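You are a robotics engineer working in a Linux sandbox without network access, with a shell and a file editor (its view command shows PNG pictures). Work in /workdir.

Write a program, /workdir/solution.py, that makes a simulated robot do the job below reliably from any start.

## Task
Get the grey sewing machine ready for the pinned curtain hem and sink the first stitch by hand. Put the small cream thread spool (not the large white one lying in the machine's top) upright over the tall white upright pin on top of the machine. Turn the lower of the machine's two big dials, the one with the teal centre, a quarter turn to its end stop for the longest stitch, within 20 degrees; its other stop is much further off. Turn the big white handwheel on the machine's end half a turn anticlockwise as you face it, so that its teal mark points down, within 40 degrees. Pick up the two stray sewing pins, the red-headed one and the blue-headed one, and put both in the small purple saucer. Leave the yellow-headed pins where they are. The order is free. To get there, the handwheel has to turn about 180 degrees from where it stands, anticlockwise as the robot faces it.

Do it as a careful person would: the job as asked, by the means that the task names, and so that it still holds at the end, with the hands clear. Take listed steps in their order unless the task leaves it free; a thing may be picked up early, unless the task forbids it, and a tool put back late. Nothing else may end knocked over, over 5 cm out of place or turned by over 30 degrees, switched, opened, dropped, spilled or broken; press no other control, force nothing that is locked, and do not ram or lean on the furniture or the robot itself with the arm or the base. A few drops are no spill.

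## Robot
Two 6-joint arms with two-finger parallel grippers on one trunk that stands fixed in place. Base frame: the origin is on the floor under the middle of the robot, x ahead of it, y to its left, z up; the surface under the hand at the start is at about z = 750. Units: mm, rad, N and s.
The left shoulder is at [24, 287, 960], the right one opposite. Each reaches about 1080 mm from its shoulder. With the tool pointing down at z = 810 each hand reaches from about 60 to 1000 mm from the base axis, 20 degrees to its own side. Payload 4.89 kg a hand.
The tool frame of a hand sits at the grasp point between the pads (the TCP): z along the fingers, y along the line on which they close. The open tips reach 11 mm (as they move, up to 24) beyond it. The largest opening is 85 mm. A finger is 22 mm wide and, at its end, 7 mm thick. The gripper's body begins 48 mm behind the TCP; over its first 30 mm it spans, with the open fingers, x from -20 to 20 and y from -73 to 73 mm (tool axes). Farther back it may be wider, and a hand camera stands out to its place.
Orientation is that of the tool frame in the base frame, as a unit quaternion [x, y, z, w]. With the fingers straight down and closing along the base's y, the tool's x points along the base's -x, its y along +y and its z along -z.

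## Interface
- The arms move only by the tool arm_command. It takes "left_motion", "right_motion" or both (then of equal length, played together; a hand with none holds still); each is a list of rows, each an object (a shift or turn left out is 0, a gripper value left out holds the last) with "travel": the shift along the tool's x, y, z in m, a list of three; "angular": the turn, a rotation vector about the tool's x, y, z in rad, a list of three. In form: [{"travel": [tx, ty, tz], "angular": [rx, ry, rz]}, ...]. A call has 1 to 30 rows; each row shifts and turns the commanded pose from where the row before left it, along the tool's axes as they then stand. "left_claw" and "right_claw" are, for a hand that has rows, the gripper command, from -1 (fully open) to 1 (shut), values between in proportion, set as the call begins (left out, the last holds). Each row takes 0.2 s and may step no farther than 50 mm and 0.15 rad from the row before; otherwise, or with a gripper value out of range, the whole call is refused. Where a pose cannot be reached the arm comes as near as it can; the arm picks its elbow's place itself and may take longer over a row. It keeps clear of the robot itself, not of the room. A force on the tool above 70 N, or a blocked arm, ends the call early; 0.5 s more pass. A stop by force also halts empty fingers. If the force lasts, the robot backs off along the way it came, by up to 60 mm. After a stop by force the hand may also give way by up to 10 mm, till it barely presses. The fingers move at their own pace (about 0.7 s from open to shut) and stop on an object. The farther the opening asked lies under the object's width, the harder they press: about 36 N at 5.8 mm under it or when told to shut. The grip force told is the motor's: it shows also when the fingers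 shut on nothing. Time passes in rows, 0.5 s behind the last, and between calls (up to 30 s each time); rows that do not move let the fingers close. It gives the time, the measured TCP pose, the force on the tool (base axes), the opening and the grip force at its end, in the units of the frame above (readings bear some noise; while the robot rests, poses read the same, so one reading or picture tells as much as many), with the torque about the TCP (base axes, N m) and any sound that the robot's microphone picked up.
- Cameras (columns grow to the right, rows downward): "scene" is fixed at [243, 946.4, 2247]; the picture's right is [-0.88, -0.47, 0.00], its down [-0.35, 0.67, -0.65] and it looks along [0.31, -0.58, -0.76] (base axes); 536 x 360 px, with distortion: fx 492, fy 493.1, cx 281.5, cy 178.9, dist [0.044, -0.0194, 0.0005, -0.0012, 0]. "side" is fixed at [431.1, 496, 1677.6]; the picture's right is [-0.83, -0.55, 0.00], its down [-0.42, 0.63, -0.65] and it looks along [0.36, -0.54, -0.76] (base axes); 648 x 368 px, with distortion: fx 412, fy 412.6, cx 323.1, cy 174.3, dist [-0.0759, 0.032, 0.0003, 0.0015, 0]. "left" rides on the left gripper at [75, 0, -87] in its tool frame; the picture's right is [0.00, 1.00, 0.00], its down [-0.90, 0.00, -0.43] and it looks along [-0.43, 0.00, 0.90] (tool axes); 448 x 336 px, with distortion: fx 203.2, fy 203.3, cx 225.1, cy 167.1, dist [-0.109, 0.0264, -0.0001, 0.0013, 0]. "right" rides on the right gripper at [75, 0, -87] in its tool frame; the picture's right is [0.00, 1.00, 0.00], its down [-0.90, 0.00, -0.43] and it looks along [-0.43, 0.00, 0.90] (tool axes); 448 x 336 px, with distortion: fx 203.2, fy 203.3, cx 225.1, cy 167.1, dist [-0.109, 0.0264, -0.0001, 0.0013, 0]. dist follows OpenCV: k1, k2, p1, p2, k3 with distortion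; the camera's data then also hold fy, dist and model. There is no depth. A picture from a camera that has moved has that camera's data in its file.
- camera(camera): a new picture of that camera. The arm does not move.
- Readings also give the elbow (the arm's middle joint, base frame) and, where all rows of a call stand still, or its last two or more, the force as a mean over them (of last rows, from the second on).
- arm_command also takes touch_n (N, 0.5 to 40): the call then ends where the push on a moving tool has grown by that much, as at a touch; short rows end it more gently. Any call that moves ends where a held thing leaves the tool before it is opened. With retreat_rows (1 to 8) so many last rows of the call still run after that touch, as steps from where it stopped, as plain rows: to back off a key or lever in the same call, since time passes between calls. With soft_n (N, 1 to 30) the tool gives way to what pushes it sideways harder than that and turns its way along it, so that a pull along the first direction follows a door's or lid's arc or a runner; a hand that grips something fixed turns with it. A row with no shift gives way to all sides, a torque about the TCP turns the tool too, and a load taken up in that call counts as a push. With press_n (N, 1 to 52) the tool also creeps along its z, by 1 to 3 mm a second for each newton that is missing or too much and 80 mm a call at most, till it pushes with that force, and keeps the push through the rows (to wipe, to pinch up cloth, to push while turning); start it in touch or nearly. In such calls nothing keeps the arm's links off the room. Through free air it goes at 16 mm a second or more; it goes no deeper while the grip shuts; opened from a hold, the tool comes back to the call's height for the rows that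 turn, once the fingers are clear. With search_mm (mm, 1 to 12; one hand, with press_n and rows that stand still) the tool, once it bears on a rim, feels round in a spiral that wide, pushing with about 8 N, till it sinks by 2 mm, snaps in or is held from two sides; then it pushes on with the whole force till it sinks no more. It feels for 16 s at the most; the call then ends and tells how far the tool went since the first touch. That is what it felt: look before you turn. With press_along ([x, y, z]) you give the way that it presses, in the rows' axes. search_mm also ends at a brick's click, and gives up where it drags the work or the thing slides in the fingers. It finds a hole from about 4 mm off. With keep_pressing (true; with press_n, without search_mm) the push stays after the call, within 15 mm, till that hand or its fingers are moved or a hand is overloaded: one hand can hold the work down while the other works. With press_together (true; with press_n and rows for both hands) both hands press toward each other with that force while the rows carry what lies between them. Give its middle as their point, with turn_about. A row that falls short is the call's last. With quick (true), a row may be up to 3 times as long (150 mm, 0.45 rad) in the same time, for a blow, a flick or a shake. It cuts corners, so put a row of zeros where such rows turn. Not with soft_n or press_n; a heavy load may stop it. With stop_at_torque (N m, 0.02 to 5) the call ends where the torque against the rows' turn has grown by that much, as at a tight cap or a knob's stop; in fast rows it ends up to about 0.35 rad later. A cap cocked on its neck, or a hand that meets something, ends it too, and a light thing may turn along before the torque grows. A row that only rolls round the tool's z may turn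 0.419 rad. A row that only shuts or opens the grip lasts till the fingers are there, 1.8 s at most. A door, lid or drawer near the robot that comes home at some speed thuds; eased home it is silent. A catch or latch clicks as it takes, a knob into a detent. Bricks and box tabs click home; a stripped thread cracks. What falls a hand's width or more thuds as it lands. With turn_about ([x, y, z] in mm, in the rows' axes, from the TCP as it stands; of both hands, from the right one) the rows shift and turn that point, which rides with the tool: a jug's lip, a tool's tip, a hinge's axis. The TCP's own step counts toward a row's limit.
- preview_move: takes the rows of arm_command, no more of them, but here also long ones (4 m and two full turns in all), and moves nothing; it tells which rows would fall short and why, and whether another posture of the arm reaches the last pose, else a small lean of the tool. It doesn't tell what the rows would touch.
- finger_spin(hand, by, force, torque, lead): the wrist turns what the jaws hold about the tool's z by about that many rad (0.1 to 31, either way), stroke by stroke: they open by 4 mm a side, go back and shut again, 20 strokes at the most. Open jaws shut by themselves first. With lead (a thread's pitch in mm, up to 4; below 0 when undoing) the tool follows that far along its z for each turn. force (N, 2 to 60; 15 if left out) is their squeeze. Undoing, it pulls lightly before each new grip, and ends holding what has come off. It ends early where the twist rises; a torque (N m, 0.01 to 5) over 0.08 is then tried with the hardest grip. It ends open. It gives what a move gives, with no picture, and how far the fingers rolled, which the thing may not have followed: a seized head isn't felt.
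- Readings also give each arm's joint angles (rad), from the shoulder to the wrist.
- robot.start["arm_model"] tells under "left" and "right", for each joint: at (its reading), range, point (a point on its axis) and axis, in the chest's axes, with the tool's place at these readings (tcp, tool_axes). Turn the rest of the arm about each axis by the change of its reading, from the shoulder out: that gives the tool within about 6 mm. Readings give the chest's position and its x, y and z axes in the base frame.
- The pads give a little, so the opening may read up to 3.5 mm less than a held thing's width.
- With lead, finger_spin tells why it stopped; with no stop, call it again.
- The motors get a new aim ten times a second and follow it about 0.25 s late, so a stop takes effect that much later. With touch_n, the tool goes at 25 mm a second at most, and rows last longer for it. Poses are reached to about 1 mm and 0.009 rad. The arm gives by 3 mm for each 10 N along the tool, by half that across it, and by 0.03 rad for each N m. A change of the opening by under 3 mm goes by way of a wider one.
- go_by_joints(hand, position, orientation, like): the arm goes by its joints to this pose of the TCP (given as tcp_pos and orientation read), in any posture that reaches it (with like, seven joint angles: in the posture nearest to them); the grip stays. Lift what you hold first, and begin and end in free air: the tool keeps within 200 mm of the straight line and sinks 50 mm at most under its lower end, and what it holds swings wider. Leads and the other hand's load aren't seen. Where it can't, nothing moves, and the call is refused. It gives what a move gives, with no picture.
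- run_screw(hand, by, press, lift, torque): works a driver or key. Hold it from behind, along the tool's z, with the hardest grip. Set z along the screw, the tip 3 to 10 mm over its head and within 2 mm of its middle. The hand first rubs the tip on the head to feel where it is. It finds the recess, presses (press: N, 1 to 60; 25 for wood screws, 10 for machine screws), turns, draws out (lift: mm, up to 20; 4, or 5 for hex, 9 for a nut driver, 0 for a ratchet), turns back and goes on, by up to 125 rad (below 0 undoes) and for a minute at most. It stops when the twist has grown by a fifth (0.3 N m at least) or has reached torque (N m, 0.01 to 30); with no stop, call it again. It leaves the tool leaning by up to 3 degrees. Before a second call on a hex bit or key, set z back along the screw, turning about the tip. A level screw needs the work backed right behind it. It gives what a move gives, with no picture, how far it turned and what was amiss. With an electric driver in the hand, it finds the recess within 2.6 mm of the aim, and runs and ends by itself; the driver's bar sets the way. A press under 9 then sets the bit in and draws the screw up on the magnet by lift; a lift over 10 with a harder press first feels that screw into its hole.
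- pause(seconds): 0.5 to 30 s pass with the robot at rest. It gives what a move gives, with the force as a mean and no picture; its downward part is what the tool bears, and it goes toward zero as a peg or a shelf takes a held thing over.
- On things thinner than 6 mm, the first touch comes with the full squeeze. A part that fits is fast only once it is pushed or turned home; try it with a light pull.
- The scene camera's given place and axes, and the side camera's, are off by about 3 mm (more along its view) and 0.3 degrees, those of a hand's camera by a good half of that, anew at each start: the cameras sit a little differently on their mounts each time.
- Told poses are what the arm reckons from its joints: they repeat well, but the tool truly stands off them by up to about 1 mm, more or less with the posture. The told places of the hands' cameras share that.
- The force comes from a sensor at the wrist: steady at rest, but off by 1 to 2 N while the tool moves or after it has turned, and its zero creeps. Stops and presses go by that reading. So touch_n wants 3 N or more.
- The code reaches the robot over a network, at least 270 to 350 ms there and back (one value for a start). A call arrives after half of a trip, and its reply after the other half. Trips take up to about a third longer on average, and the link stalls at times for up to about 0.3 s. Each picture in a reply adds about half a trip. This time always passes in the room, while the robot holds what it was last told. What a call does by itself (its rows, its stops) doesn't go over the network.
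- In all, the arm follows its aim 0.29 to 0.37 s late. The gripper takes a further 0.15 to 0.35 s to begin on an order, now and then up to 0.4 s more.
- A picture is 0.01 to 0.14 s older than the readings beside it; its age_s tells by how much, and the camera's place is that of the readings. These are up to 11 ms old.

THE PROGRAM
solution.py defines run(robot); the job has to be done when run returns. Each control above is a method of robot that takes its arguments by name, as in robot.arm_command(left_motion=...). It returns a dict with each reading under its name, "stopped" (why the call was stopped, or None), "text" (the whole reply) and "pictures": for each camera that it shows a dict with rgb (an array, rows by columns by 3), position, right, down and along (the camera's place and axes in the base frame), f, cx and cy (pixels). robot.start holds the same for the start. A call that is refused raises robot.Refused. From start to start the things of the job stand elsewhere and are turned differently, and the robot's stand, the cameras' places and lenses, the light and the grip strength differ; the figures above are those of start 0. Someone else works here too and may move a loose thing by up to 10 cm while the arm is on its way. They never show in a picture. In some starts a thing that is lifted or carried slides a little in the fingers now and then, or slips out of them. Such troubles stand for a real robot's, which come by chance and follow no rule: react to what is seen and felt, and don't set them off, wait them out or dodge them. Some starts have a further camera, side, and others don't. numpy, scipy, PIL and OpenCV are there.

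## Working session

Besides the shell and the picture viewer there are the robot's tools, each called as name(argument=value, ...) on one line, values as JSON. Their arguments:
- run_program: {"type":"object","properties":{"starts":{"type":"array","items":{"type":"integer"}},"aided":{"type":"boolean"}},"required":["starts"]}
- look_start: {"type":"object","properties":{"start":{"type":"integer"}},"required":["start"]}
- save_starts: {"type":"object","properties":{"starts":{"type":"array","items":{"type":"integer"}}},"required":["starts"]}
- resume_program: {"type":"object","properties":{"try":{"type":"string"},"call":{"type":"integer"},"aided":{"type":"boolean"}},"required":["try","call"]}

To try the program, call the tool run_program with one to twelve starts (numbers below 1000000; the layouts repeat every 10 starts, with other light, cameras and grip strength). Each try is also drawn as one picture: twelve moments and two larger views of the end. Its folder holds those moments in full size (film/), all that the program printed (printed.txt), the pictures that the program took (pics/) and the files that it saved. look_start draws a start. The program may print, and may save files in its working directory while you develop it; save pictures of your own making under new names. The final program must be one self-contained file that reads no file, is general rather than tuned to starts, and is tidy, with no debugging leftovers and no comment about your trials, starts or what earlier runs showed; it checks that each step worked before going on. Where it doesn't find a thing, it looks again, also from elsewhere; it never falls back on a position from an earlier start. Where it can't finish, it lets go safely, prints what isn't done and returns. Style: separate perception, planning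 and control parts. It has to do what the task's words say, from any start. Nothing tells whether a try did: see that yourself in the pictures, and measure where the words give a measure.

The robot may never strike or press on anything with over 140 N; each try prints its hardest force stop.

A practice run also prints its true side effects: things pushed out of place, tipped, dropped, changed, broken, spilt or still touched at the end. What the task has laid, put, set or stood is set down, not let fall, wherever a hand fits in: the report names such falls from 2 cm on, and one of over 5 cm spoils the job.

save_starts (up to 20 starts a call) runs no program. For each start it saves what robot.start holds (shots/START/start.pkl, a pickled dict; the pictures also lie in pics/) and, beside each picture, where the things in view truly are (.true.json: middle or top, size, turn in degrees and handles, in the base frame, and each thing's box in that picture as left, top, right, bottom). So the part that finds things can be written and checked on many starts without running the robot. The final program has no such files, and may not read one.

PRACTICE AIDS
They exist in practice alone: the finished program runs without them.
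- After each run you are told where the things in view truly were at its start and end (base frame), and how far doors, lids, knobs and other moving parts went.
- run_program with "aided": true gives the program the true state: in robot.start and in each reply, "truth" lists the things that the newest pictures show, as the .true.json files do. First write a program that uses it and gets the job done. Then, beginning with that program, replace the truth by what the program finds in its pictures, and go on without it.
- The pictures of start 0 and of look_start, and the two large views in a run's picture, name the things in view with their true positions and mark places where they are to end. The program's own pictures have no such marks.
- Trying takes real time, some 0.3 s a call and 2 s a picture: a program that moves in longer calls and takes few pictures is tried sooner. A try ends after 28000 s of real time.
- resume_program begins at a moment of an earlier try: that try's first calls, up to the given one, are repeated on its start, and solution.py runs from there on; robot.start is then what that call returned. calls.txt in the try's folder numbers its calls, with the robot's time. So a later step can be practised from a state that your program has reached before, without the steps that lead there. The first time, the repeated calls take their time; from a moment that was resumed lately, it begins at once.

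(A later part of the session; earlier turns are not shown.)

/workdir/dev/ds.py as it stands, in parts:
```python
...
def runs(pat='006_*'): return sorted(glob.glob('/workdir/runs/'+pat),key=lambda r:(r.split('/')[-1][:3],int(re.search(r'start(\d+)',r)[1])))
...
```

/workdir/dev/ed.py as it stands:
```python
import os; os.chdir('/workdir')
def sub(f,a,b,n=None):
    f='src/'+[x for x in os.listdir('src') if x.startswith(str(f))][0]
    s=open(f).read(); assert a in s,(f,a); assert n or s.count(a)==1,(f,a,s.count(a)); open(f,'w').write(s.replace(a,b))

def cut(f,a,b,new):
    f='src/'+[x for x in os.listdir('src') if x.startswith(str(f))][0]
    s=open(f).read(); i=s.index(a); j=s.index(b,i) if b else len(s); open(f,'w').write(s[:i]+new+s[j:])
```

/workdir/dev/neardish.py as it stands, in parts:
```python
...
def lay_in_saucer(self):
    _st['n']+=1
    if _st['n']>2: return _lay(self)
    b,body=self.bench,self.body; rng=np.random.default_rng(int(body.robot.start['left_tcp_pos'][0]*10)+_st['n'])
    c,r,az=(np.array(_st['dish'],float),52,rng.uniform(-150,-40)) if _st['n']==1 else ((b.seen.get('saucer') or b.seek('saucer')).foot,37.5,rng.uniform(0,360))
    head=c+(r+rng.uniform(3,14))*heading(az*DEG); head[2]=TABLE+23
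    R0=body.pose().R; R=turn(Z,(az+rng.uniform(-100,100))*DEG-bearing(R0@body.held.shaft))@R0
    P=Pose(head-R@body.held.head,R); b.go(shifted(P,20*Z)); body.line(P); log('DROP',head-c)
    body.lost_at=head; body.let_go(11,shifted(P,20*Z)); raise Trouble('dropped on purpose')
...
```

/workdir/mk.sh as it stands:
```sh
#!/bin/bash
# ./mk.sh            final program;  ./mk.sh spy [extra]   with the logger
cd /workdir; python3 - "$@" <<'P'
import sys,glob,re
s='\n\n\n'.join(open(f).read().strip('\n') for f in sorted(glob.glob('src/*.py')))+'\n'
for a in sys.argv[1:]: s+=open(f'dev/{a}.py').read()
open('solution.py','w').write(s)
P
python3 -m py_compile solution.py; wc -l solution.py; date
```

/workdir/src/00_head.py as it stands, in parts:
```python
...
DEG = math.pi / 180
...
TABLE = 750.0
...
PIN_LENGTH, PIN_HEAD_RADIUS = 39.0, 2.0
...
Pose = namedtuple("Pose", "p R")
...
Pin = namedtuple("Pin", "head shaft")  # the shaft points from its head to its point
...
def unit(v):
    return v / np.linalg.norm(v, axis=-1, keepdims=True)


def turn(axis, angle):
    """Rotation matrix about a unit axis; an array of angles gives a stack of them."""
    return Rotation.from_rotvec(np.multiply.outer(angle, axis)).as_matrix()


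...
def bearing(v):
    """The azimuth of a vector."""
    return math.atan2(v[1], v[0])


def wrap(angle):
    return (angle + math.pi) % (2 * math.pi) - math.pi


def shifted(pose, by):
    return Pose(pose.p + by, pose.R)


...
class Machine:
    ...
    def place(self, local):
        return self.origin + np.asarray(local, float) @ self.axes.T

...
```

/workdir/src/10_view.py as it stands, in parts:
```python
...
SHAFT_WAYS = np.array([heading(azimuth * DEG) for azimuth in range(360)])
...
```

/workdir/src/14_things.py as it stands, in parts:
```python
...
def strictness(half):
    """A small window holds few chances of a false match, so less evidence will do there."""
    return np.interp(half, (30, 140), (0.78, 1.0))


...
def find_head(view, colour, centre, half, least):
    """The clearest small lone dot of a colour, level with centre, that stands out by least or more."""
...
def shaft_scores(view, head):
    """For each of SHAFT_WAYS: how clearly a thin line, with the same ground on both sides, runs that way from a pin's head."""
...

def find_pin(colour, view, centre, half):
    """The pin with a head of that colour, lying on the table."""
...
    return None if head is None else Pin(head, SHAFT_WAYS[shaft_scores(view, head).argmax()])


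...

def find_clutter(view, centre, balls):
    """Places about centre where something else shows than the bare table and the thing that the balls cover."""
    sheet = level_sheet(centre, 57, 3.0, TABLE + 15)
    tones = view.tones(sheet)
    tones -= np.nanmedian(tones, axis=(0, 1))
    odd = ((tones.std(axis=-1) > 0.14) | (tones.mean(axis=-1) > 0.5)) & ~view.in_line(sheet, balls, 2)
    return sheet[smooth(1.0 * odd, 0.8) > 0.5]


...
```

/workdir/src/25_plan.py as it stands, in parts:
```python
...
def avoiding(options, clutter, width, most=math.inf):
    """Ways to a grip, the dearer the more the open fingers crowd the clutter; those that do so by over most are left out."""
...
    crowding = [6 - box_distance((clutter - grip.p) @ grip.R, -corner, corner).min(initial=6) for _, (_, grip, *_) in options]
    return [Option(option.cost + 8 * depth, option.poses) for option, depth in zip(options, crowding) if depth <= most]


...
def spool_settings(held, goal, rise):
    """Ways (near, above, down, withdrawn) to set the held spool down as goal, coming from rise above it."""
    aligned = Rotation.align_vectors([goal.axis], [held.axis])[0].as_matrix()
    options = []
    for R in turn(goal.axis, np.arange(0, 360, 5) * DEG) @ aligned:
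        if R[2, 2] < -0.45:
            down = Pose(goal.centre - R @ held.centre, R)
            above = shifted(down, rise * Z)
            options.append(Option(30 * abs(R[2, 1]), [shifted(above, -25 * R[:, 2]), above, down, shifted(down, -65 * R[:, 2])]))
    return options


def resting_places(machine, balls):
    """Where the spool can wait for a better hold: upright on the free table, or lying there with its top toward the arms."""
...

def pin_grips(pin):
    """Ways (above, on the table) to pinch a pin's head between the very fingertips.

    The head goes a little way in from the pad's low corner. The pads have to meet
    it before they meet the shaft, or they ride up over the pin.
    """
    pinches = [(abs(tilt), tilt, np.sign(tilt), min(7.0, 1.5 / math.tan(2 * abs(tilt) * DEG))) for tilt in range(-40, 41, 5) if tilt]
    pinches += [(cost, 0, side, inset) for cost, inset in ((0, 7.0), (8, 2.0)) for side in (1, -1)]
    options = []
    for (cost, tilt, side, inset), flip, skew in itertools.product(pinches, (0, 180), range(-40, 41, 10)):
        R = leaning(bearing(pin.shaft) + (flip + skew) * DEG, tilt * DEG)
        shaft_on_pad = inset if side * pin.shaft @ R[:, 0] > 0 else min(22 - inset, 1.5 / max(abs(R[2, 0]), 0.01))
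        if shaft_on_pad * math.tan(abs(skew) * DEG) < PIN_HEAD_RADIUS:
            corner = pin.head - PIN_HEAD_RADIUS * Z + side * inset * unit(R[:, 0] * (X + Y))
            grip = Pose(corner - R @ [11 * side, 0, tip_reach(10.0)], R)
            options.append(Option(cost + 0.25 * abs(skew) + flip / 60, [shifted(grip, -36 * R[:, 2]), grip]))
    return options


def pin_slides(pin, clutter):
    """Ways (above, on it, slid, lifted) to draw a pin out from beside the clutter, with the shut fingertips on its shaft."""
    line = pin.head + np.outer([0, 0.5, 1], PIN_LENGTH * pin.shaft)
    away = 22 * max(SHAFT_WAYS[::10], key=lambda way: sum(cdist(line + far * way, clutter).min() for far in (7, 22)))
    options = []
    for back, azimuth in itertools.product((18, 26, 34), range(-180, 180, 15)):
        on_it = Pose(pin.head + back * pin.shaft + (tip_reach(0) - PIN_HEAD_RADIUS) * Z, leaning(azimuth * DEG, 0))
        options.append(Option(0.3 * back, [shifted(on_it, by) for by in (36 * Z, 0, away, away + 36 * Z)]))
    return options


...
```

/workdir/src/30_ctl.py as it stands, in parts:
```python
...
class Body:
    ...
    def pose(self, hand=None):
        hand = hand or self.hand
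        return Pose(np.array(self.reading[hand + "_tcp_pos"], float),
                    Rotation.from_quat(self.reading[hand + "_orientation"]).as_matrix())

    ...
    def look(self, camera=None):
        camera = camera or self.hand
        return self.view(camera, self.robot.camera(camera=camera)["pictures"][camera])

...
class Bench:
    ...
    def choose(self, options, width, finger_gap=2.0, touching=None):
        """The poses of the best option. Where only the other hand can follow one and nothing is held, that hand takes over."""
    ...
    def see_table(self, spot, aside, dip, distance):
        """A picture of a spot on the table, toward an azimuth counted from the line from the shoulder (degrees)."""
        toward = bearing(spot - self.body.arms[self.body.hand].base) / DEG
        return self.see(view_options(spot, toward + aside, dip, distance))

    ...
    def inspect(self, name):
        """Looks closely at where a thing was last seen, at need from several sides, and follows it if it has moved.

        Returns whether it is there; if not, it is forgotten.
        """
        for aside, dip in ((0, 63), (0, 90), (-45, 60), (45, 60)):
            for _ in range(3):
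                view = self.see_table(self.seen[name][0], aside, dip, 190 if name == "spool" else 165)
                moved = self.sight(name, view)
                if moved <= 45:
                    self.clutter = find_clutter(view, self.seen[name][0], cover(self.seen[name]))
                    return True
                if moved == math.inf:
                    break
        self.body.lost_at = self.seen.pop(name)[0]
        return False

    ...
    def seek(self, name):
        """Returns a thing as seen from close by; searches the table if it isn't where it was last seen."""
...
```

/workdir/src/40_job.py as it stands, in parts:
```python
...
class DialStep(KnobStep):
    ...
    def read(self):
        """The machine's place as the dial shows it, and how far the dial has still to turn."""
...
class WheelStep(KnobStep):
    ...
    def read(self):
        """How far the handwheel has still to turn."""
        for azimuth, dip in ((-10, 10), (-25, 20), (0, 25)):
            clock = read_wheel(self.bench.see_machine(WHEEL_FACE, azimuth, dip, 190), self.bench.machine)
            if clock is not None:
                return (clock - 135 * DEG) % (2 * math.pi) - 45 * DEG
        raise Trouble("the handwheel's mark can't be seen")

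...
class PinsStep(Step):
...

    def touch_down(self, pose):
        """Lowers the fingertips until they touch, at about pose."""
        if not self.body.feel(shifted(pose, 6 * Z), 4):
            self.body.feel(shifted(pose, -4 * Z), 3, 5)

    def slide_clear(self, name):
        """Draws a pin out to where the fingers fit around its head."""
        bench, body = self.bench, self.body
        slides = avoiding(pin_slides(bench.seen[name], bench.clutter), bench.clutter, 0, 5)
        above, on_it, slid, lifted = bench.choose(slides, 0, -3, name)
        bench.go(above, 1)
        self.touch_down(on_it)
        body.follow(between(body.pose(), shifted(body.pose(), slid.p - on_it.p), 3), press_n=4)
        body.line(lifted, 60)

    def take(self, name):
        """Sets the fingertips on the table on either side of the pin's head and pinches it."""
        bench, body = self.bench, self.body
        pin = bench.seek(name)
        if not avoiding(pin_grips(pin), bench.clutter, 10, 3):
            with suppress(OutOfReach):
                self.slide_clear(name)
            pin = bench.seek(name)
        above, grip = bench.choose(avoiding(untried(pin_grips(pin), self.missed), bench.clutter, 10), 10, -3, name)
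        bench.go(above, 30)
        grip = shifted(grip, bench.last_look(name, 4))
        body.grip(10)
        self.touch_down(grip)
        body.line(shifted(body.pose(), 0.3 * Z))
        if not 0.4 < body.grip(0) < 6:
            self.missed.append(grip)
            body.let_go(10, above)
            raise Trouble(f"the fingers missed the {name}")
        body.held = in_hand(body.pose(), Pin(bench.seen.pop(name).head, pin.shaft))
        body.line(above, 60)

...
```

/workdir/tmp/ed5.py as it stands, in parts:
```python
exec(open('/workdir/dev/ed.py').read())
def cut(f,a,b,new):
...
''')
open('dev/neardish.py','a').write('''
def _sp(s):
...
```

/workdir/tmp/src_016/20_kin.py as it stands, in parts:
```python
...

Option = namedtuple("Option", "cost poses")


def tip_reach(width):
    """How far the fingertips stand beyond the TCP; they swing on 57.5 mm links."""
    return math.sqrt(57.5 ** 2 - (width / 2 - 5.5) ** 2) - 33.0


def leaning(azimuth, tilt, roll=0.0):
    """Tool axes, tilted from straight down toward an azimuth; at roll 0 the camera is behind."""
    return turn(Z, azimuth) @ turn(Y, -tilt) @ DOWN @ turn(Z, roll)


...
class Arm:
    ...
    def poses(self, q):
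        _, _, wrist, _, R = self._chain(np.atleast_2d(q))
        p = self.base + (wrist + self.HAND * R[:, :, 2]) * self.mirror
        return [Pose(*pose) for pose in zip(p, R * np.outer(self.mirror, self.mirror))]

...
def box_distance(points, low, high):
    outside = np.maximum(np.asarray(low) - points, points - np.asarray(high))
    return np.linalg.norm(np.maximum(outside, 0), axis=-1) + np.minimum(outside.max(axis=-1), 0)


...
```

View /workdir/tmp/z.png

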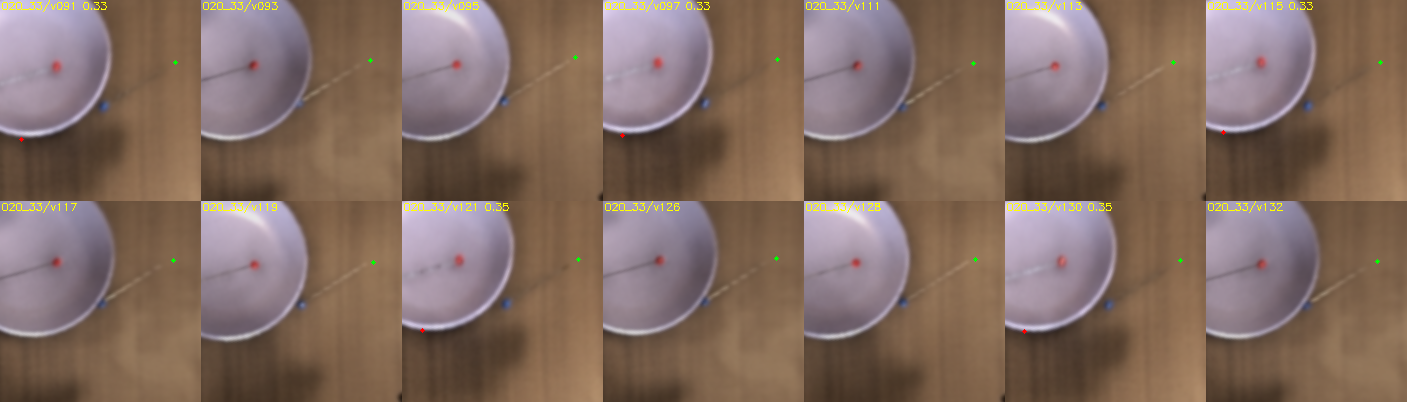

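```bash
cd /workdir; cat > tmp/ed6.py <<'E'
exec(open('/workdir/dev/ed.py').read())
cut(14,'def find_pin(','def find_clutter','''def find_shaft(views, head):
    """The pin with that head, and whether the pictures leave no doubt which way its shaft runs."""
    scores = sum(shaft_scores(view, head) for view in views)
    shaft = SHAFT_WAYS[scores.argmax()]
    return Pin(head, shaft), scores.max() - scores[SHAFT_WAYS @ shaft < math.cos(15 * DEG)].max() > 0.25


def find_pin(colour, view, centre, half):
    """The pin with a head of that colour, lying on the table."""
    head = find_head(view, colour, np.append(centre[:2], TABLE + PIN_HEAD_RADIUS), half, 0.16 * strictness(half))
    return None if head is None else find_shaft([view], head)[0]


def find_pin_in_saucer(colour, view, saucer):
    head = find_head(view, colour, saucer.foot + 6 * Z, 32, 0.08)
    return None if head is None or np.linalg.norm(head - saucer.foot) > 35 else find_shaft([view], head)[0]


''')
sub(25,'''    corner = np.array([11, width / 2 + 8, tip_reach(width)])
    crowding = [6 - box_distance((clutter - grip.p) @ grip.R, -corner, corner).min(initial=6) for _, (_, grip, *_) in options]
    return [Option(option.cost + 8 * depth, option.poses) for option, depth in zip(options, crowding) if depth <= most]
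''','''    def crowding(pose):
        return 6 - box_distance((clutter - pose.p) @ pose.R, -corner, corner).min(initial=6)

    corner = np.array([11, width / 2 + 8, tip_reach(width)])
    depths = [max(map(crowding, option.poses[1:])) for option in options]
    return [Option(option.cost + 8 * depth, option.poses) for option, depth in zip(options, depths) if depth <= most]
''')
sub(25,'''def pin_grips(pin):''','''def fingertips_on(spot, R, side):
    """The pose with axes R that sets the nearly shut fingertips on the table at spot: their middle (side 0) or a corner."""
    return Pose(np.append(spot[:2], TABLE) - R @ [11 * side, 0, tip_reach(10.0)], R)


def pin_grips(pin):''')
sub(25,'''            corner = pin.head - PIN_HEAD_RADIUS * Z + side * inset * unit(R[:, 0] * (X + Y))
            grip = Pose(corner - R @ [11 * side, 0, tip_reach(10.0)], R)
''','''            grip = fingertips_on(pin.head + side * inset * unit(R[:, 0] * (X + Y)), R, side)
''')
cut(25,'''    for back, azimuth in itertools''','''    return options


def pin_releases''','''    for back, azimuth, tilt in itertools.product((18, 26, 33), range(-180, 180, 15), (0, 10, 20, 30)):
        on_it = fingertips_on(pin.head + back * pin.shaft, leaning(azimuth * DEG, tilt * DEG), np.sign(tilt))
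        options.append(Option(0.3 * back + 2 * tilt, [shifted(on_it, by) for by in (36 * Z, 0, away, away + 36 * Z)]))
''')
sub(40,'''    def touch_down(self, pose):''','''    def study(self, name):
        """Finds a pin on the table. Where its shaft is faint, it is looked at from more sides."""
        head, views = self.bench.seek(name).head, [self.body.look()]
        for aside, dip in CLOSE_SIDES[1:]:
            if not find_shaft(views, head)[1]:
                views.append(self.bench.see_table(head, aside, dip, 165))
        return find_shaft(views, head)[0]

    def touch_down(self, pose):''')
sub(40,'def slide_clear(self, name):','def slide_clear(self, name, pin):')
sub(40,'''        slides = avoiding(pin_slides(bench.seen[name], bench.clutter), bench.clutter, 0, 5)
''','''        slides = avoiding(pin_slides(pin, bench.clutter), bench.clutter, 0, 4)
''')
sub(40,'self.slide_clear(name)','self.slide_clear(name, pin)')
sub(40,'pin = bench.seek(name)','pin = self.study(name)',2)
sub(30,'for aside, dip in ((0, 63), (0, 90), (-45, 60), (45, 60)):','for aside, dip in CLOSE_SIDES:')
sub(20,'''
Option = namedtuple''','''CLOSE_SIDES = ((0, 63), (0, 90), (-45, 60), (45, 60))  # from where to look at a thing on the table: degrees aside and down

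Option = namedtuple''')
s=open('dev/neardish.py').read()
s=s.replace("+_st['n'])\n","+_st['n']+50)\n").replace("head[2]=TABLE+23\n","""head[2]=TABLE+23
    if _st['n']==1 and rng.uniform()<.6: head=b.machine.place([rng.uniform(90,165),rng.uniform(200,450),23])
""").replace("""R0=body.pose().R; R=turn(Z,(az+rng.uniform(-100,100))*DEG-bearing(R0@body.held.shaft))@R0
    P=Pose(head-R@body.held.head,R); b.go""","""want=(az+rng.uniform(-100,100))*DEG; opts=[]
    for a in range(0,360,10):
        for t in range(-40,41,5):
            R=leaning(a*DEG,t*DEG); P=Pose(head-R@body.held.head+max(0,-39*(R@body.held.shaft)[2]-10)*Z,R); opts.append(Option(abs(wrap(bearing(R@body.held.shaft)-want))/DEG+abs(t),[P,shifted(P,20*Z)]))
    P=b.choose(opts,11,0)[0]; b.go""")
open('dev/neardish.py','w').write(s)
E
python3 tmp/ed6.py; ./mk.sh spy neardish
```

```text
1754 solution.py
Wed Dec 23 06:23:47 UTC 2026
```

run_program(starts=[21,22,23,24,27,29,32,37], aided=true)

```text
start 21: the program ran to its end; ended at 236 s after 138 calls; force stops 0; side effects: none; picture: runs/021_start21/film.png
truly, at the start (base frame, mm): thread spool middle [681.0, 14.0, 778.0], turned 91.0 degrees; upright spool pin top [722.0, -382.0, 1038.0], turned 170.0 degrees; stitch length dial middle [773.0, -291.0, 883.0], turned to 150.0 degrees (shut 0.0, open 240.0); handwheel middle [678.0, -339.0, 976.0], turned to 0.0 degrees (shut 0.0, open 360.0); small saucer middle [598.0, 104.0, 757.0], turned 163.0 degrees; monitor middle [485.0, -530.0, 962.0], turned 90.0 degrees; winder spindle middle [729.0, -333.0, 1043.0], turned to -0.0 degrees (shut 0.0, open 360.0)
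truly, at the end (base frame, mm): thread spool middle [670.0, -67.0, 778.0], turned 84.0 degrees; upright spool pin top [722.0, -382.0, 1038.0], turned 170.0 degrees; stitch length dial middle [773.0, -291.0, 883.0], turned to 150.0 degrees (shut 0.0, open 240.0); handwheel middle [678.0, -339.0, 976.0], turned to 0.0 degrees (shut 0.0, open 360.0); loose pin middle [603.0, 109.0, 755.0], turned -174.0 degrees; small saucer middle [598.0, 104.0, 757.0], turned 163.0 degrees; loose pin middle [602.0, 101.0, 755.0], turned 180.0 degrees; monitor middle [485.0, -530.0, 962.0], turned 90.0 degrees
truly, parts that move: stitch length dial turns from 0 (shut) to 240 (open) degrees: 150 at the start, 150 to 150 on the way, 150 at the end; handwheel turns from 0 (shut) to 360 (open) degrees: 0 at the start, 0 to 0 on the way, 0 at the end; winder spindle turns from 0 (shut) to 360 (open) degrees: -0 at the start, -0 to -0 on the way, -0 at the end; stitch dial turns from 0 (shut) to 180 (open) degrees: 0 at the start, 0 to 0 on the way, 0 at the end; stitch width wheel turns from 0 (shut) to 100 (open) degrees: 50 at the start, 50 to 50 on the way, 50 at the end; power switch turns from -14 (shut) to 14 (open) degrees: 14 at the start, 14 to 14 on the way, 14 at the end; needle position wheel turns from 0 (shut) to 100 (open) degrees: 50 at the start, 50 to 50 on the way, 50 at the end; thread tension wheel turns from 0 (shut) to 100 (open) degrees: 50 at the start, 50 to 50 on the way, 50 at the end
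Working on both stray pins in the saucer: dropped on purpose
Working on both stray pins in the saucer: dropped on purpose
Working on both stray pins in the saucer: the fingers missed the blue pin
Done: both stray pins in the saucer

start 22: the program ran to its end; ended at 208 s after 131 calls; force stops 0; side effects: none; picture: runs/021_start22/film.png
truly, at the start (base frame, mm): thread spool middle [851.0, 134.0, 778.0], turned -130.0 degrees; upright spool pin top [772.0, -332.0, 1038.0], turned 170.0 degrees; stitch length dial middle [823.0, -241.0, 883.0], turned to 150.0 degrees (shut 0.0, open 240.0); handwheel middle [728.0, -289.0, 976.0], turned to 0.0 degrees (shut 0.0, open 360.0); small saucer middle [942.0, 225.0, 757.0], turned 69.0 degrees; monitor middle [535.0, -480.0, 962.0], turned 90.0 degrees; winder spindle middle [778.0, -284.0, 1043.0], turned to -0.0 degrees (shut 0.0, open 360.0); monitor power button middle [365.0, -445.0, 888.0], slid to -0.0 (shut 0.0, open 2.0); stitch width wheel middle [821.0, -286.0, 1022.0], turned to 50.0 degrees (shut 0.0, open 100.0); stitch dial middle [815.0, -240.0, 978.0], turned to 0.0 degrees (shut 0.0, open 180.0); large thread spool middle [862.0, -352.0, 1037.0], turned -100.0 degrees
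truly, at the end (base frame, mm): thread spool middle [774.0, 170.0, 778.0], turned -130.0 degrees; upright spool pin top [772.0, -332.0, 1038.0], turned 170.0 degrees; stitch length dial middle [823.0, -241.0, 883.0], turned to 150.0 degrees (shut 0.0, open 240.0); handwheel middle [728.0, -289.0, 976.0], turned to 0.0 degrees (shut 0.0, open 360.0); loose pin middle [948.0, 229.0, 755.0], turned 179.0 degrees; small saucer middle [942.0, 225.0, 757.0], turned 69.0 degrees; loose pin middle [947.0, 221.0, 755.0], turned -179.0 degrees; monitor middle [535.0, -480.0, 962.0], turned 90.0 degrees
truly, parts that move: stitch length dial turns from 0 (shut) to 240 (open) degrees: 150 at the start, 150 to 150 on the way, 150 at the end; handwheel turns from 0 (shut) to 360 (open) degrees: 0 at the start, 0 to 0 on the way, 0 at the end; winder spindle turns from 0 (shut) to 360 (open) degrees: -0 at the start, -0 to -0 on the way, -0 at the end; monitor power button slides from 0 (shut) to 2 (open) mm: -0 at the start, -0 to -0 on the way, -0 at the end; stitch width wheel turns from 0 (shut) to 100 (open) degrees: 50 at the start, 50 to 50 on the way, 50 at the end; stitch dial turns from 0 (shut) to 180 (open) degrees: 0 at the start, 0 to 0 on the way, 0 at the end; needle position wheel turns from 0 (shut) to 100 (open) degrees: 50 at the start, 50 to 50 on the way, 50 at the end; thread tension wheel turns from 0 (shut) to 100 (open) degrees: 50 at the start, 50 to 50 on the way, 50 at the end
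Working on both stray pins in the saucer: dropped on purpose
Working on both stray pins in the saucer: dropped on purpose
Done: both stray pins in the saucer

start 23: the program ran to its end; ended at 253 s after 149 calls; force stops 0; side effects: none; picture: runs/021_start23/film.png
truly, at the start (base frame, mm): thread spool middle [850.0, -10.0, 778.0], turned -89.0 degrees; upright spool pin top [822.0, -282.0, 1038.0], turned 170.0 degrees; stitch length dial middle [873.0, -191.0, 883.0], turned to 150.0 degrees (shut 0.0, open 240.0); handwheel middle [778.0, -239.0, 976.0], turned to 0.0 degrees (shut 0.0, open 360.0); small saucer middle [771.0, 67.0, 757.0], turned -150.0 degrees; monitor middle [585.0, -430.0, 962.0], turned 90.0 degrees; monitor power button middle [415.0, -395.0, 888.0], slid to -0.0 (shut 0.0, open 2.0)
truly, at the end (base frame, mm): thread spool middle [850.0, -10.0, 778.0], turned -89.0 degrees; upright spool pin top [822.0, -282.0, 1038.0], turned 170.0 degrees; stitch length dial middle [873.0, -191.0, 883.0], turned to 150.0 degrees (shut 0.0, open 240.0); handwheel middle [778.0, -239.0, 976.0], turned to 0.0 degrees (shut 0.0, open 360.0); loose pin middle [777.0, 70.0, 755.0], turned 165.0 degrees; small saucer middle [771.0, 67.0, 757.0], turned -150.0 degrees; monitor middle [585.0, -430.0, 962.0], turned 90.0 degrees; monitor power button middle [415.0, -395.0, 888.0], slid to -0.0 (shut 0.0, open 2.0)
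truly, parts that move: stitch length dial turns from 0 (shut) to 240 (open) degrees: 150 at the start, 150 to 150 on the way, 150 at the end; handwheel turns from 0 (shut) to 360 (open) degrees: 0 at the start, 0 to 0 on the way, 0 at the end; monitor power button slides from 0 (shut) to 2 (open) mm: -0 at the start, -0 to -0 on the way, -0 at the end; stitch dial turns from 0 (shut) to 180 (open) degrees: 0 at the start, 0 to 0 on the way, 0 at the end; stitch width wheel turns from 0 (shut) to 100 (open) degrees: 50 at the start, 50 to 50 on the way, 50 at the end; needle position wheel turns from 0 (shut) to 100 (open) degrees: 50 at the start, 50 to 50 on the way, 50 at the end; thread tension wheel turns from 0 (shut) to 100 (open) degrees: 50 at the start, 50 to 50 on the way, 50 at the end; reverse lever slides from 0 (shut) to 13 (open) mm: -0 at the start, -0 to -0 on the way, -0 at the end
Working on both stray pins in the saucer: dropped on purpose
Working on both stray pins in the saucer: dropped on purpose
Working on both stray pins in the saucer: the blue pin is nowhere to be seen
Working on both stray pins in the saucer: the blue pin is nowhere to be seen
Not done: both stray pins in the saucer, since the blue pin is nowhere to be seen

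start 24: the program ran to its end; ended at 206 s after 131 calls; force stops 0; side effects: none; picture: runs/021_start24/film.png
truly, at the start (base frame, mm): thread spool middle [900.0, 200.0, 778.0], turned 48.0 degrees; upright spool pin top [822.0, -282.0, 1038.0], turned 170.0 degrees; stitch length dial middle [873.0, -191.0, 883.0], turned to 150.0 degrees (shut 0.0, open 240.0); handwheel middle [778.0, -239.0, 976.0], turned to 0.0 degrees (shut 0.0, open 360.0); small saucer middle [742.0, 144.0, 757.0], turned -125.0 degrees
truly, at the end (base frame, mm): thread spool middle [900.0, 200.0, 778.0], turned 48.0 degrees; upright spool pin top [822.0, -282.0, 1038.0], turned 170.0 degrees; stitch length dial middle [873.0, -191.0, 883.0], turned to 150.0 degrees (shut 0.0, open 240.0); handwheel middle [778.0, -239.0, 976.0], turned to 0.0 degrees (shut 0.0, open 360.0); loose pin middle [747.0, 149.0, 755.0], turned 166.0 degrees; small saucer middle [742.0, 144.0, 757.0], turned -125.0 degrees; loose pin middle [745.0, 138.0, 755.0], turned 166.0 degrees; monitor middle [585.0, -430.0, 962.0], turned 90.0 degrees
truly, parts that move: stitch length dial turns from 0 (shut) to 240 (open) degrees: 150 at the start, 150 to 150 on the way, 150 at the end; handwheel turns from 0 (shut) to 360 (open) degrees: 0 at the start, 0 to 0 on the way, 0 at the end; monitor power button slides from 0 (shut) to 2 (open) mm: -0 at the start, -0 to -0 on the way, -0 at the end; stitch dial turns from 0 (shut) to 180 (open) degrees: 0 at the start, 0 to 0 on the way, 0 at the end; stitch width wheel turns from 0 (shut) to 100 (open) degrees: 50 at the start, 50 to 50 on the way, 50 at the end; needle position wheel turns from 0 (shut) to 100 (open) degrees: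 50 at the start, 50 to 50 on the way, 50 at the end; thread tension wheel turns from 0 (shut) to 100 (open) degrees: 50 at the start, 50 to 50 on the way, 50 at the end; reverse lever slides from 0 (shut) to 13 (open) mm: -0 at the start, -0 to -0 on the way, -0 at the end
Working on both stray pins in the saucer: it slipped from the fingers
Working on both stray pins in the saucer: dropped on purpose
Working on both stray pins in the saucer: it slipped from the fingers
Working on both stray pins in the saucer: it slipped from the fingers
Done: both stray pins in the saucer

start 27: the program ran to its end; ended at 169 s after 98 calls; force stops 0; side effects: none; picture: runs/021_start27/film.png
truly, at the start (base frame, mm): thread spool middle [859.0, 66.0, 778.0], turned -145.0 degrees; upright spool pin top [872.0, -282.0, 1038.0], turned 170.0 degrees; stitch length dial middle [923.0, -191.0, 883.0], turned to 150.0 degrees (shut 0.0, open 240.0); handwheel middle [828.0, -239.0, 976.0], turned to 0.0 degrees (shut 0.0, open 360.0); small saucer middle [948.0, 118.0, 757.0], turned 62.0 degrees
truly, at the end (base frame, mm): thread spool middle [859.0, 66.0, 778.0], turned -145.0 degrees; upright spool pin top [872.0, -282.0, 1038.0], turned 170.0 degrees; stitch length dial middle [923.0, -191.0, 883.0], turned to 150.0 degrees (shut 0.0, open 240.0); handwheel middle [828.0, -239.0, 976.0], turned to 0.0 degrees (shut 0.0, open 360.0); loose pin middle [968.0, 179.0, 755.0], turned -180.0 degrees; small saucer middle [963.0, 173.0, 757.0], turned 68.0 degrees; loose pin middle [967.0, 169.0, 755.0], turned 180.0 degrees
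truly, parts that move: stitch length dial turns from 0 (shut) to 240 (open) degrees: 150 at the start, 150 to 150 on the way, 150 at the end; handwheel turns from 0 (shut) to 360 (open) degrees: 0 at the start, 0 to 0 on the way, 0 at the end; winder spindle turns from 0 (shut) to 360 (open) degrees: -0 at the start, -0 to -0 on the way, -0 at the end; stitch dial turns from 0 (shut) to 180 (open) degrees: 0 at the start, 0 to 0 on the way, 0 at the end; stitch width wheel turns from 0 (shut) to 100 (open) degrees: 50 at the start, 50 to 50 on the way, 50 at the end; power switch turns from -14 (shut) to 14 (open) degrees: 14 at the start, 14 to 14 on the way, 14 at the end; needle position wheel turns from 0 (shut) to 100 (open) degrees: 50 at the start, 50 to 50 on the way, 50 at the end; speed slider slides from 0 (shut) to 44 (open) mm: 22 at the start, 22 to 22 on the way, 22 at the end
Working on both stray pins in the saucer: it slipped from the fingers
Working on both stray pins in the saucer: dropped on purpose
Done: both stray pins in the saucer

start 29: the program ran to its end; ended at 224 s after 130 calls; force stops 0; side effects: none; picture: runs/021_start29/film.png
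truly, at the start (base frame, mm): thread spool middle [716.0, 179.0, 778.0], turned 138.0 degrees; upright spool pin top [822.0, -332.0, 1038.0], turned 170.0 degrees; stitch length dial middle [873.0, -241.0, 883.0], turned to 150.0 degrees (shut 0.0, open 240.0); handwheel middle [778.0, -289.0, 976.0], turned to 0.0 degrees (shut 0.0, open 360.0); small saucer middle [921.0, 132.0, 757.0], turned -158.0 degrees
truly, at the end (base frame, mm): thread spool middle [716.0, 179.0, 778.0], turned 138.0 degrees; upright spool pin top [822.0, -332.0, 1038.0], turned 170.0 degrees; stitch length dial middle [873.0, -241.0, 883.0], turned to 150.0 degrees (shut 0.0, open 240.0); handwheel middle [778.0, -289.0, 976.0], turned to 0.0 degrees (shut 0.0, open 360.0); loose pin middle [926.0, 127.0, 755.0], turned 165.0 degrees; small saucer middle [921.0, 132.0, 757.0], turned -158.0 degrees; loose pin middle [926.0, 135.0, 755.0], turned 165.0 degrees
truly, parts that move: stitch length dial turns from 0 (shut) to 240 (open) degrees: 150 at the start, 150 to 150 on the way, 150 at the end; handwheel turns from 0 (shut) to 360 (open) degrees: 0 at the start, 0 to 0 on the way, 0 at the end; stitch dial turns from 0 (shut) to 180 (open) degrees: 0 at the start, 0 to 0 on the way, 0 at the end; stitch width wheel turns from 0 (shut) to 100 (open) degrees: 50 at the start, 50 to 50 on the way, 50 at the end; power switch turns from -14 (shut) to 14 (open) degrees: 14 at the start, 14 to 14 on the way, 14 at the end; needle position wheel turns from 0 (shut) to 100 (open) degrees: 50 at the start, 50 to 50 on the way, 50 at the end; thread tension wheel turns from 0 (shut) to 100 (open) degrees: 50 at the start, 50 to 50 on the way, 50 at the end; winder spindle turns from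 0 (shut) to 360 (open) degrees: -0 at the start, -0 to -0 on the way, -0 at the end
Working on both stray pins in the saucer: dropped on purpose
Working on both stray pins in the saucer: dropped on purpose
Working on both stray pins in the saucer: it slipped from the fingers
Done: both stray pins in the saucer

start 32: the program ran to its end; ended at 189 s after 109 calls; force stops 0; side effects: none; picture: runs/021_start32/film.png
truly, at the start (base frame, mm): thread spool middle [851.0, 134.0, 778.0], turned -130.0 degrees; upright spool pin top [772.0, -332.0, 1038.0], turned 170.0 degrees; stitch length dial middle [823.0, -241.0, 883.0], turned to 150.0 degrees (shut 0.0, open 240.0); handwheel middle [728.0, -289.0, 976.0], turned to 0.0 degrees (shut 0.0, open 360.0); small saucer middle [942.0, 225.0, 757.0], turned 69.0 degrees
truly, at the end (base frame, mm): thread spool middle [851.0, 134.0, 778.0], turned -130.0 degrees; upright spool pin top [772.0, -332.0, 1038.0], turned 170.0 degrees; stitch length dial middle [823.0, -241.0, 883.0], turned to 150.0 degrees (shut 0.0, open 240.0); handwheel middle [728.0, -289.0, 976.0], turned to 0.0 degrees (shut 0.0, open 360.0); loose pin middle [946.0, 230.0, 755.0], turned 178.0 degrees; small saucer middle [942.0, 225.0, 757.0], turned 69.0 degrees; loose pin middle [947.0, 222.0, 755.0], turned 179.0 degrees; monitor middle [535.0, -480.0, 962.0], turned 90.0 degrees
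truly, parts that move: stitch length dial turns from 0 (shut) to 240 (open) degrees: 150 at the start, 150 to 150 on the way, 150 at the end; handwheel turns from 0 (shut) to 360 (open) degrees: 0 at the start, 0 to 0 on the way, 0 at the end; winder spindle turns from 0 (shut) to 360 (open) degrees: -0 at the start, -0 to -0 on the way, -0 at the end; stitch dial turns from 0 (shut) to 180 (open) degrees: 0 at the start, 0 to 0 on the way, 0 at the end; stitch width wheel turns from 0 (shut) to 100 (open) degrees: 50 at the start, 50 to 50 on the way, 50 at the end; power switch turns from -14 (shut) to 14 (open) degrees: 14 at the start, 14 to 14 on the way, 14 at the end; needle position wheel turns from 0 (shut) to 100 (open) degrees: 50 at the start, 50 to 50 on the way, 50 at the end; speed slider slides from 0 (shut) to 44 (open) mm: 22 at the start, 22 to 22 on the way, 22 at the end
Working on both stray pins in the saucer: dropped on purpose
Working on both stray pins in the saucer: dropped on purpose
Done: both stray pins in the saucer

start 37: the program ran to its end; ended at 197 s after 116 calls; force stops 0; side effects: none; picture: runs/021_start37/film.png
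truly, at the start (base frame, mm): thread spool middle [859.0, 66.0, 778.0], turned -145.0 degrees; upright spool pin top [872.0, -282.0, 1038.0], turned 170.0 degrees; stitch length dial middle [923.0, -191.0, 883.0], turned to 150.0 degrees (shut 0.0, open 240.0); handwheel middle [828.0, -239.0, 976.0], turned to 0.0 degrees (shut 0.0, open 360.0); small saucer middle [948.0, 118.0, 757.0], turned 62.0 degrees; monitor middle [635.0, -430.0, 962.0], turned 90.0 degrees; monitor power button middle [465.0, -395.0, 888.0], slid to -0.0 (shut 0.0, open 2.0); winder spindle middle [878.0, -234.0, 1043.0], turned to -0.0 degrees (shut 0.0, open 360.0)
truly, at the end (base frame, mm): thread spool middle [859.0, 66.0, 778.0], turned -145.0 degrees; upright spool pin top [872.0, -282.0, 1038.0], turned 170.0 degrees; stitch length dial middle [923.0, -191.0, 883.0], turned to 150.0 degrees (shut 0.0, open 240.0); handwheel middle [828.0, -239.0, 976.0], turned to 0.0 degrees (shut 0.0, open 360.0); loose pin middle [955.0, 122.0, 755.0], turned 165.0 degrees; small saucer middle [949.0, 119.0, 757.0], turned 63.0 degrees; loose pin middle [949.0, 113.0, 755.0], turned 155.0 degrees
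truly, parts that move: stitch length dial turns from 0 (shut) to 240 (open) degrees: 150 at the start, 150 to 150 on the way, 150 at the end; handwheel turns from 0 (shut) to 360 (open) degrees: 0 at the start, 0 to 0 on the way, 0 at the end; monitor power button slides from 0 (shut) to 2 (open) mm: -0 at the start, -0 to -0 on the way, -0 at the end; winder spindle turns from 0 (shut) to 360 (open) degrees: -0 at the start, -0 to -0 on the way, -0 at the end; stitch dial turns from 0 (shut) to 180 (open) degrees: 0 at the start, 0 to 0 on the way, 0 at the end; stitch width wheel turns from 0 (shut) to 100 (open) degrees: 50 at the start, 50 to 50 on the way, 50 at the end; needle position wheel turns from 0 (shut) to 100 (open) degrees: 50 at the start, 50 to 50 on the way, 50 at the end; thread tension wheel turns from 0 (shut) to 100 (open) degrees: 50 at the start, 50 to 50 on the way, 50 at the end
Working on both stray pins in the saucer: it slipped from the fingers
Working on both stray pins in the saucer: it slipped from the fingers
Working on both stray pins in the saucer: dropped on purpose
Done: both stray pins in the saucer
```

```bash
cd /workdir/runs; for d in 021_*; do echo == $d $(grep -E "DROP|DISH" $d/log.txt | sed 's/\(\.[0-9]\)[0-9]*/\1/g') slides $(grep -c "slide_clear [LR]" $d/log.txt); done; cd ../tmp; OMP_NUM_THREADS=1 python3 e9.py '021_*'
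```

```text
== 021_start21 DISH [595.0, 215.0, 759.0] DROP [ 286.6 -315.1 14.2] DROP [-12.5 45.1 23. ] DISH [597.0, 216.0, 759.0] DISH [598.0, 217.0, 759.0] slides 1
== 021_start22 DISH [645.0, 265.0, 759.0] DROP [ -1.0 -58.8 14. ] DROP [31.5 35.9 23. ] slides 1
== 021_start23 DISH [695.0, 315.0, 759.0] DROP [-29.1 -55.6 14. ] DROP [41.5 -6.1 23. ] slides 1
== 021_start24 DISH [695.0, 315.0, 759.0] DROP [-10.9 -43.8 23. ] slides 1
== 021_start27 DISH [745.0, 315.0, 759.0] DROP [-47.3 -15.8 23. ] slides 1
== 021_start29 DISH [695.0, 265.0, 759.0] DROP [-51.5 -35.7 14. ] DROP [28.3 38.0 23. ] slides 1
== 021_start32 DISH [645.0, 265.0, 759.0] DROP [ 273.2 -138.7 14.2] DROP [-34.3 29.8 23. ] slides 1
== 021_start37 DISH [745.0, 315.0, 759.0] DROP [17.1 37.6 23. ] slides 1
021_22/73 tilt   0 head [ 9.  -0.4 22. ] skew  -1 low -0.3 rise 0.0 w 3.5 | true [10.  0. 22.] skew -1
021_29/69 tilt   0 head [ 8.9 -0.3 22.5] skew  -0 low 0.2 rise 0.0 w 3.6 | true [ 9. -0. 23.] skew -0
021_37/70 tilt  -0 head [-9.5  0.2 22.4] skew  20 low 0.1 rise 0.0 w 4.1 | true [-9.  0. 22.] skew 20
021_29/115 tilt  -5 head [ 3.7  0.2 23. ] skew   0 low 0.0 rise -0.1 w 3.6 | true [ 4. -0. 23.] skew 1
021_29/96 tilt   5 head [-3.9 -0.1 23.1] skew   0 low 0.2 rise 0.0 w 3.6 | true [-4.  0. 23.] skew -1
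021_37/101 tilt  -5 head [ 3.9  0.4 23. ] skew   0 low 0.1 rise 0.0 w 3.6 | true [ 4.  1. 23.] skew -0
021_21/99 tilt  10 head [-7.2 -0.1 33.9] skew  10 low 10.7 rise 0.0 w 0.0 | true [-7. -1. 33.] skew 11
021_21/78 tilt -20 head [ 8.8 -0.3 23. ] skew -18 low -0.0 rise 0.0 w 4.1 | true [ 7. -2. 24.] skew 22
36
```

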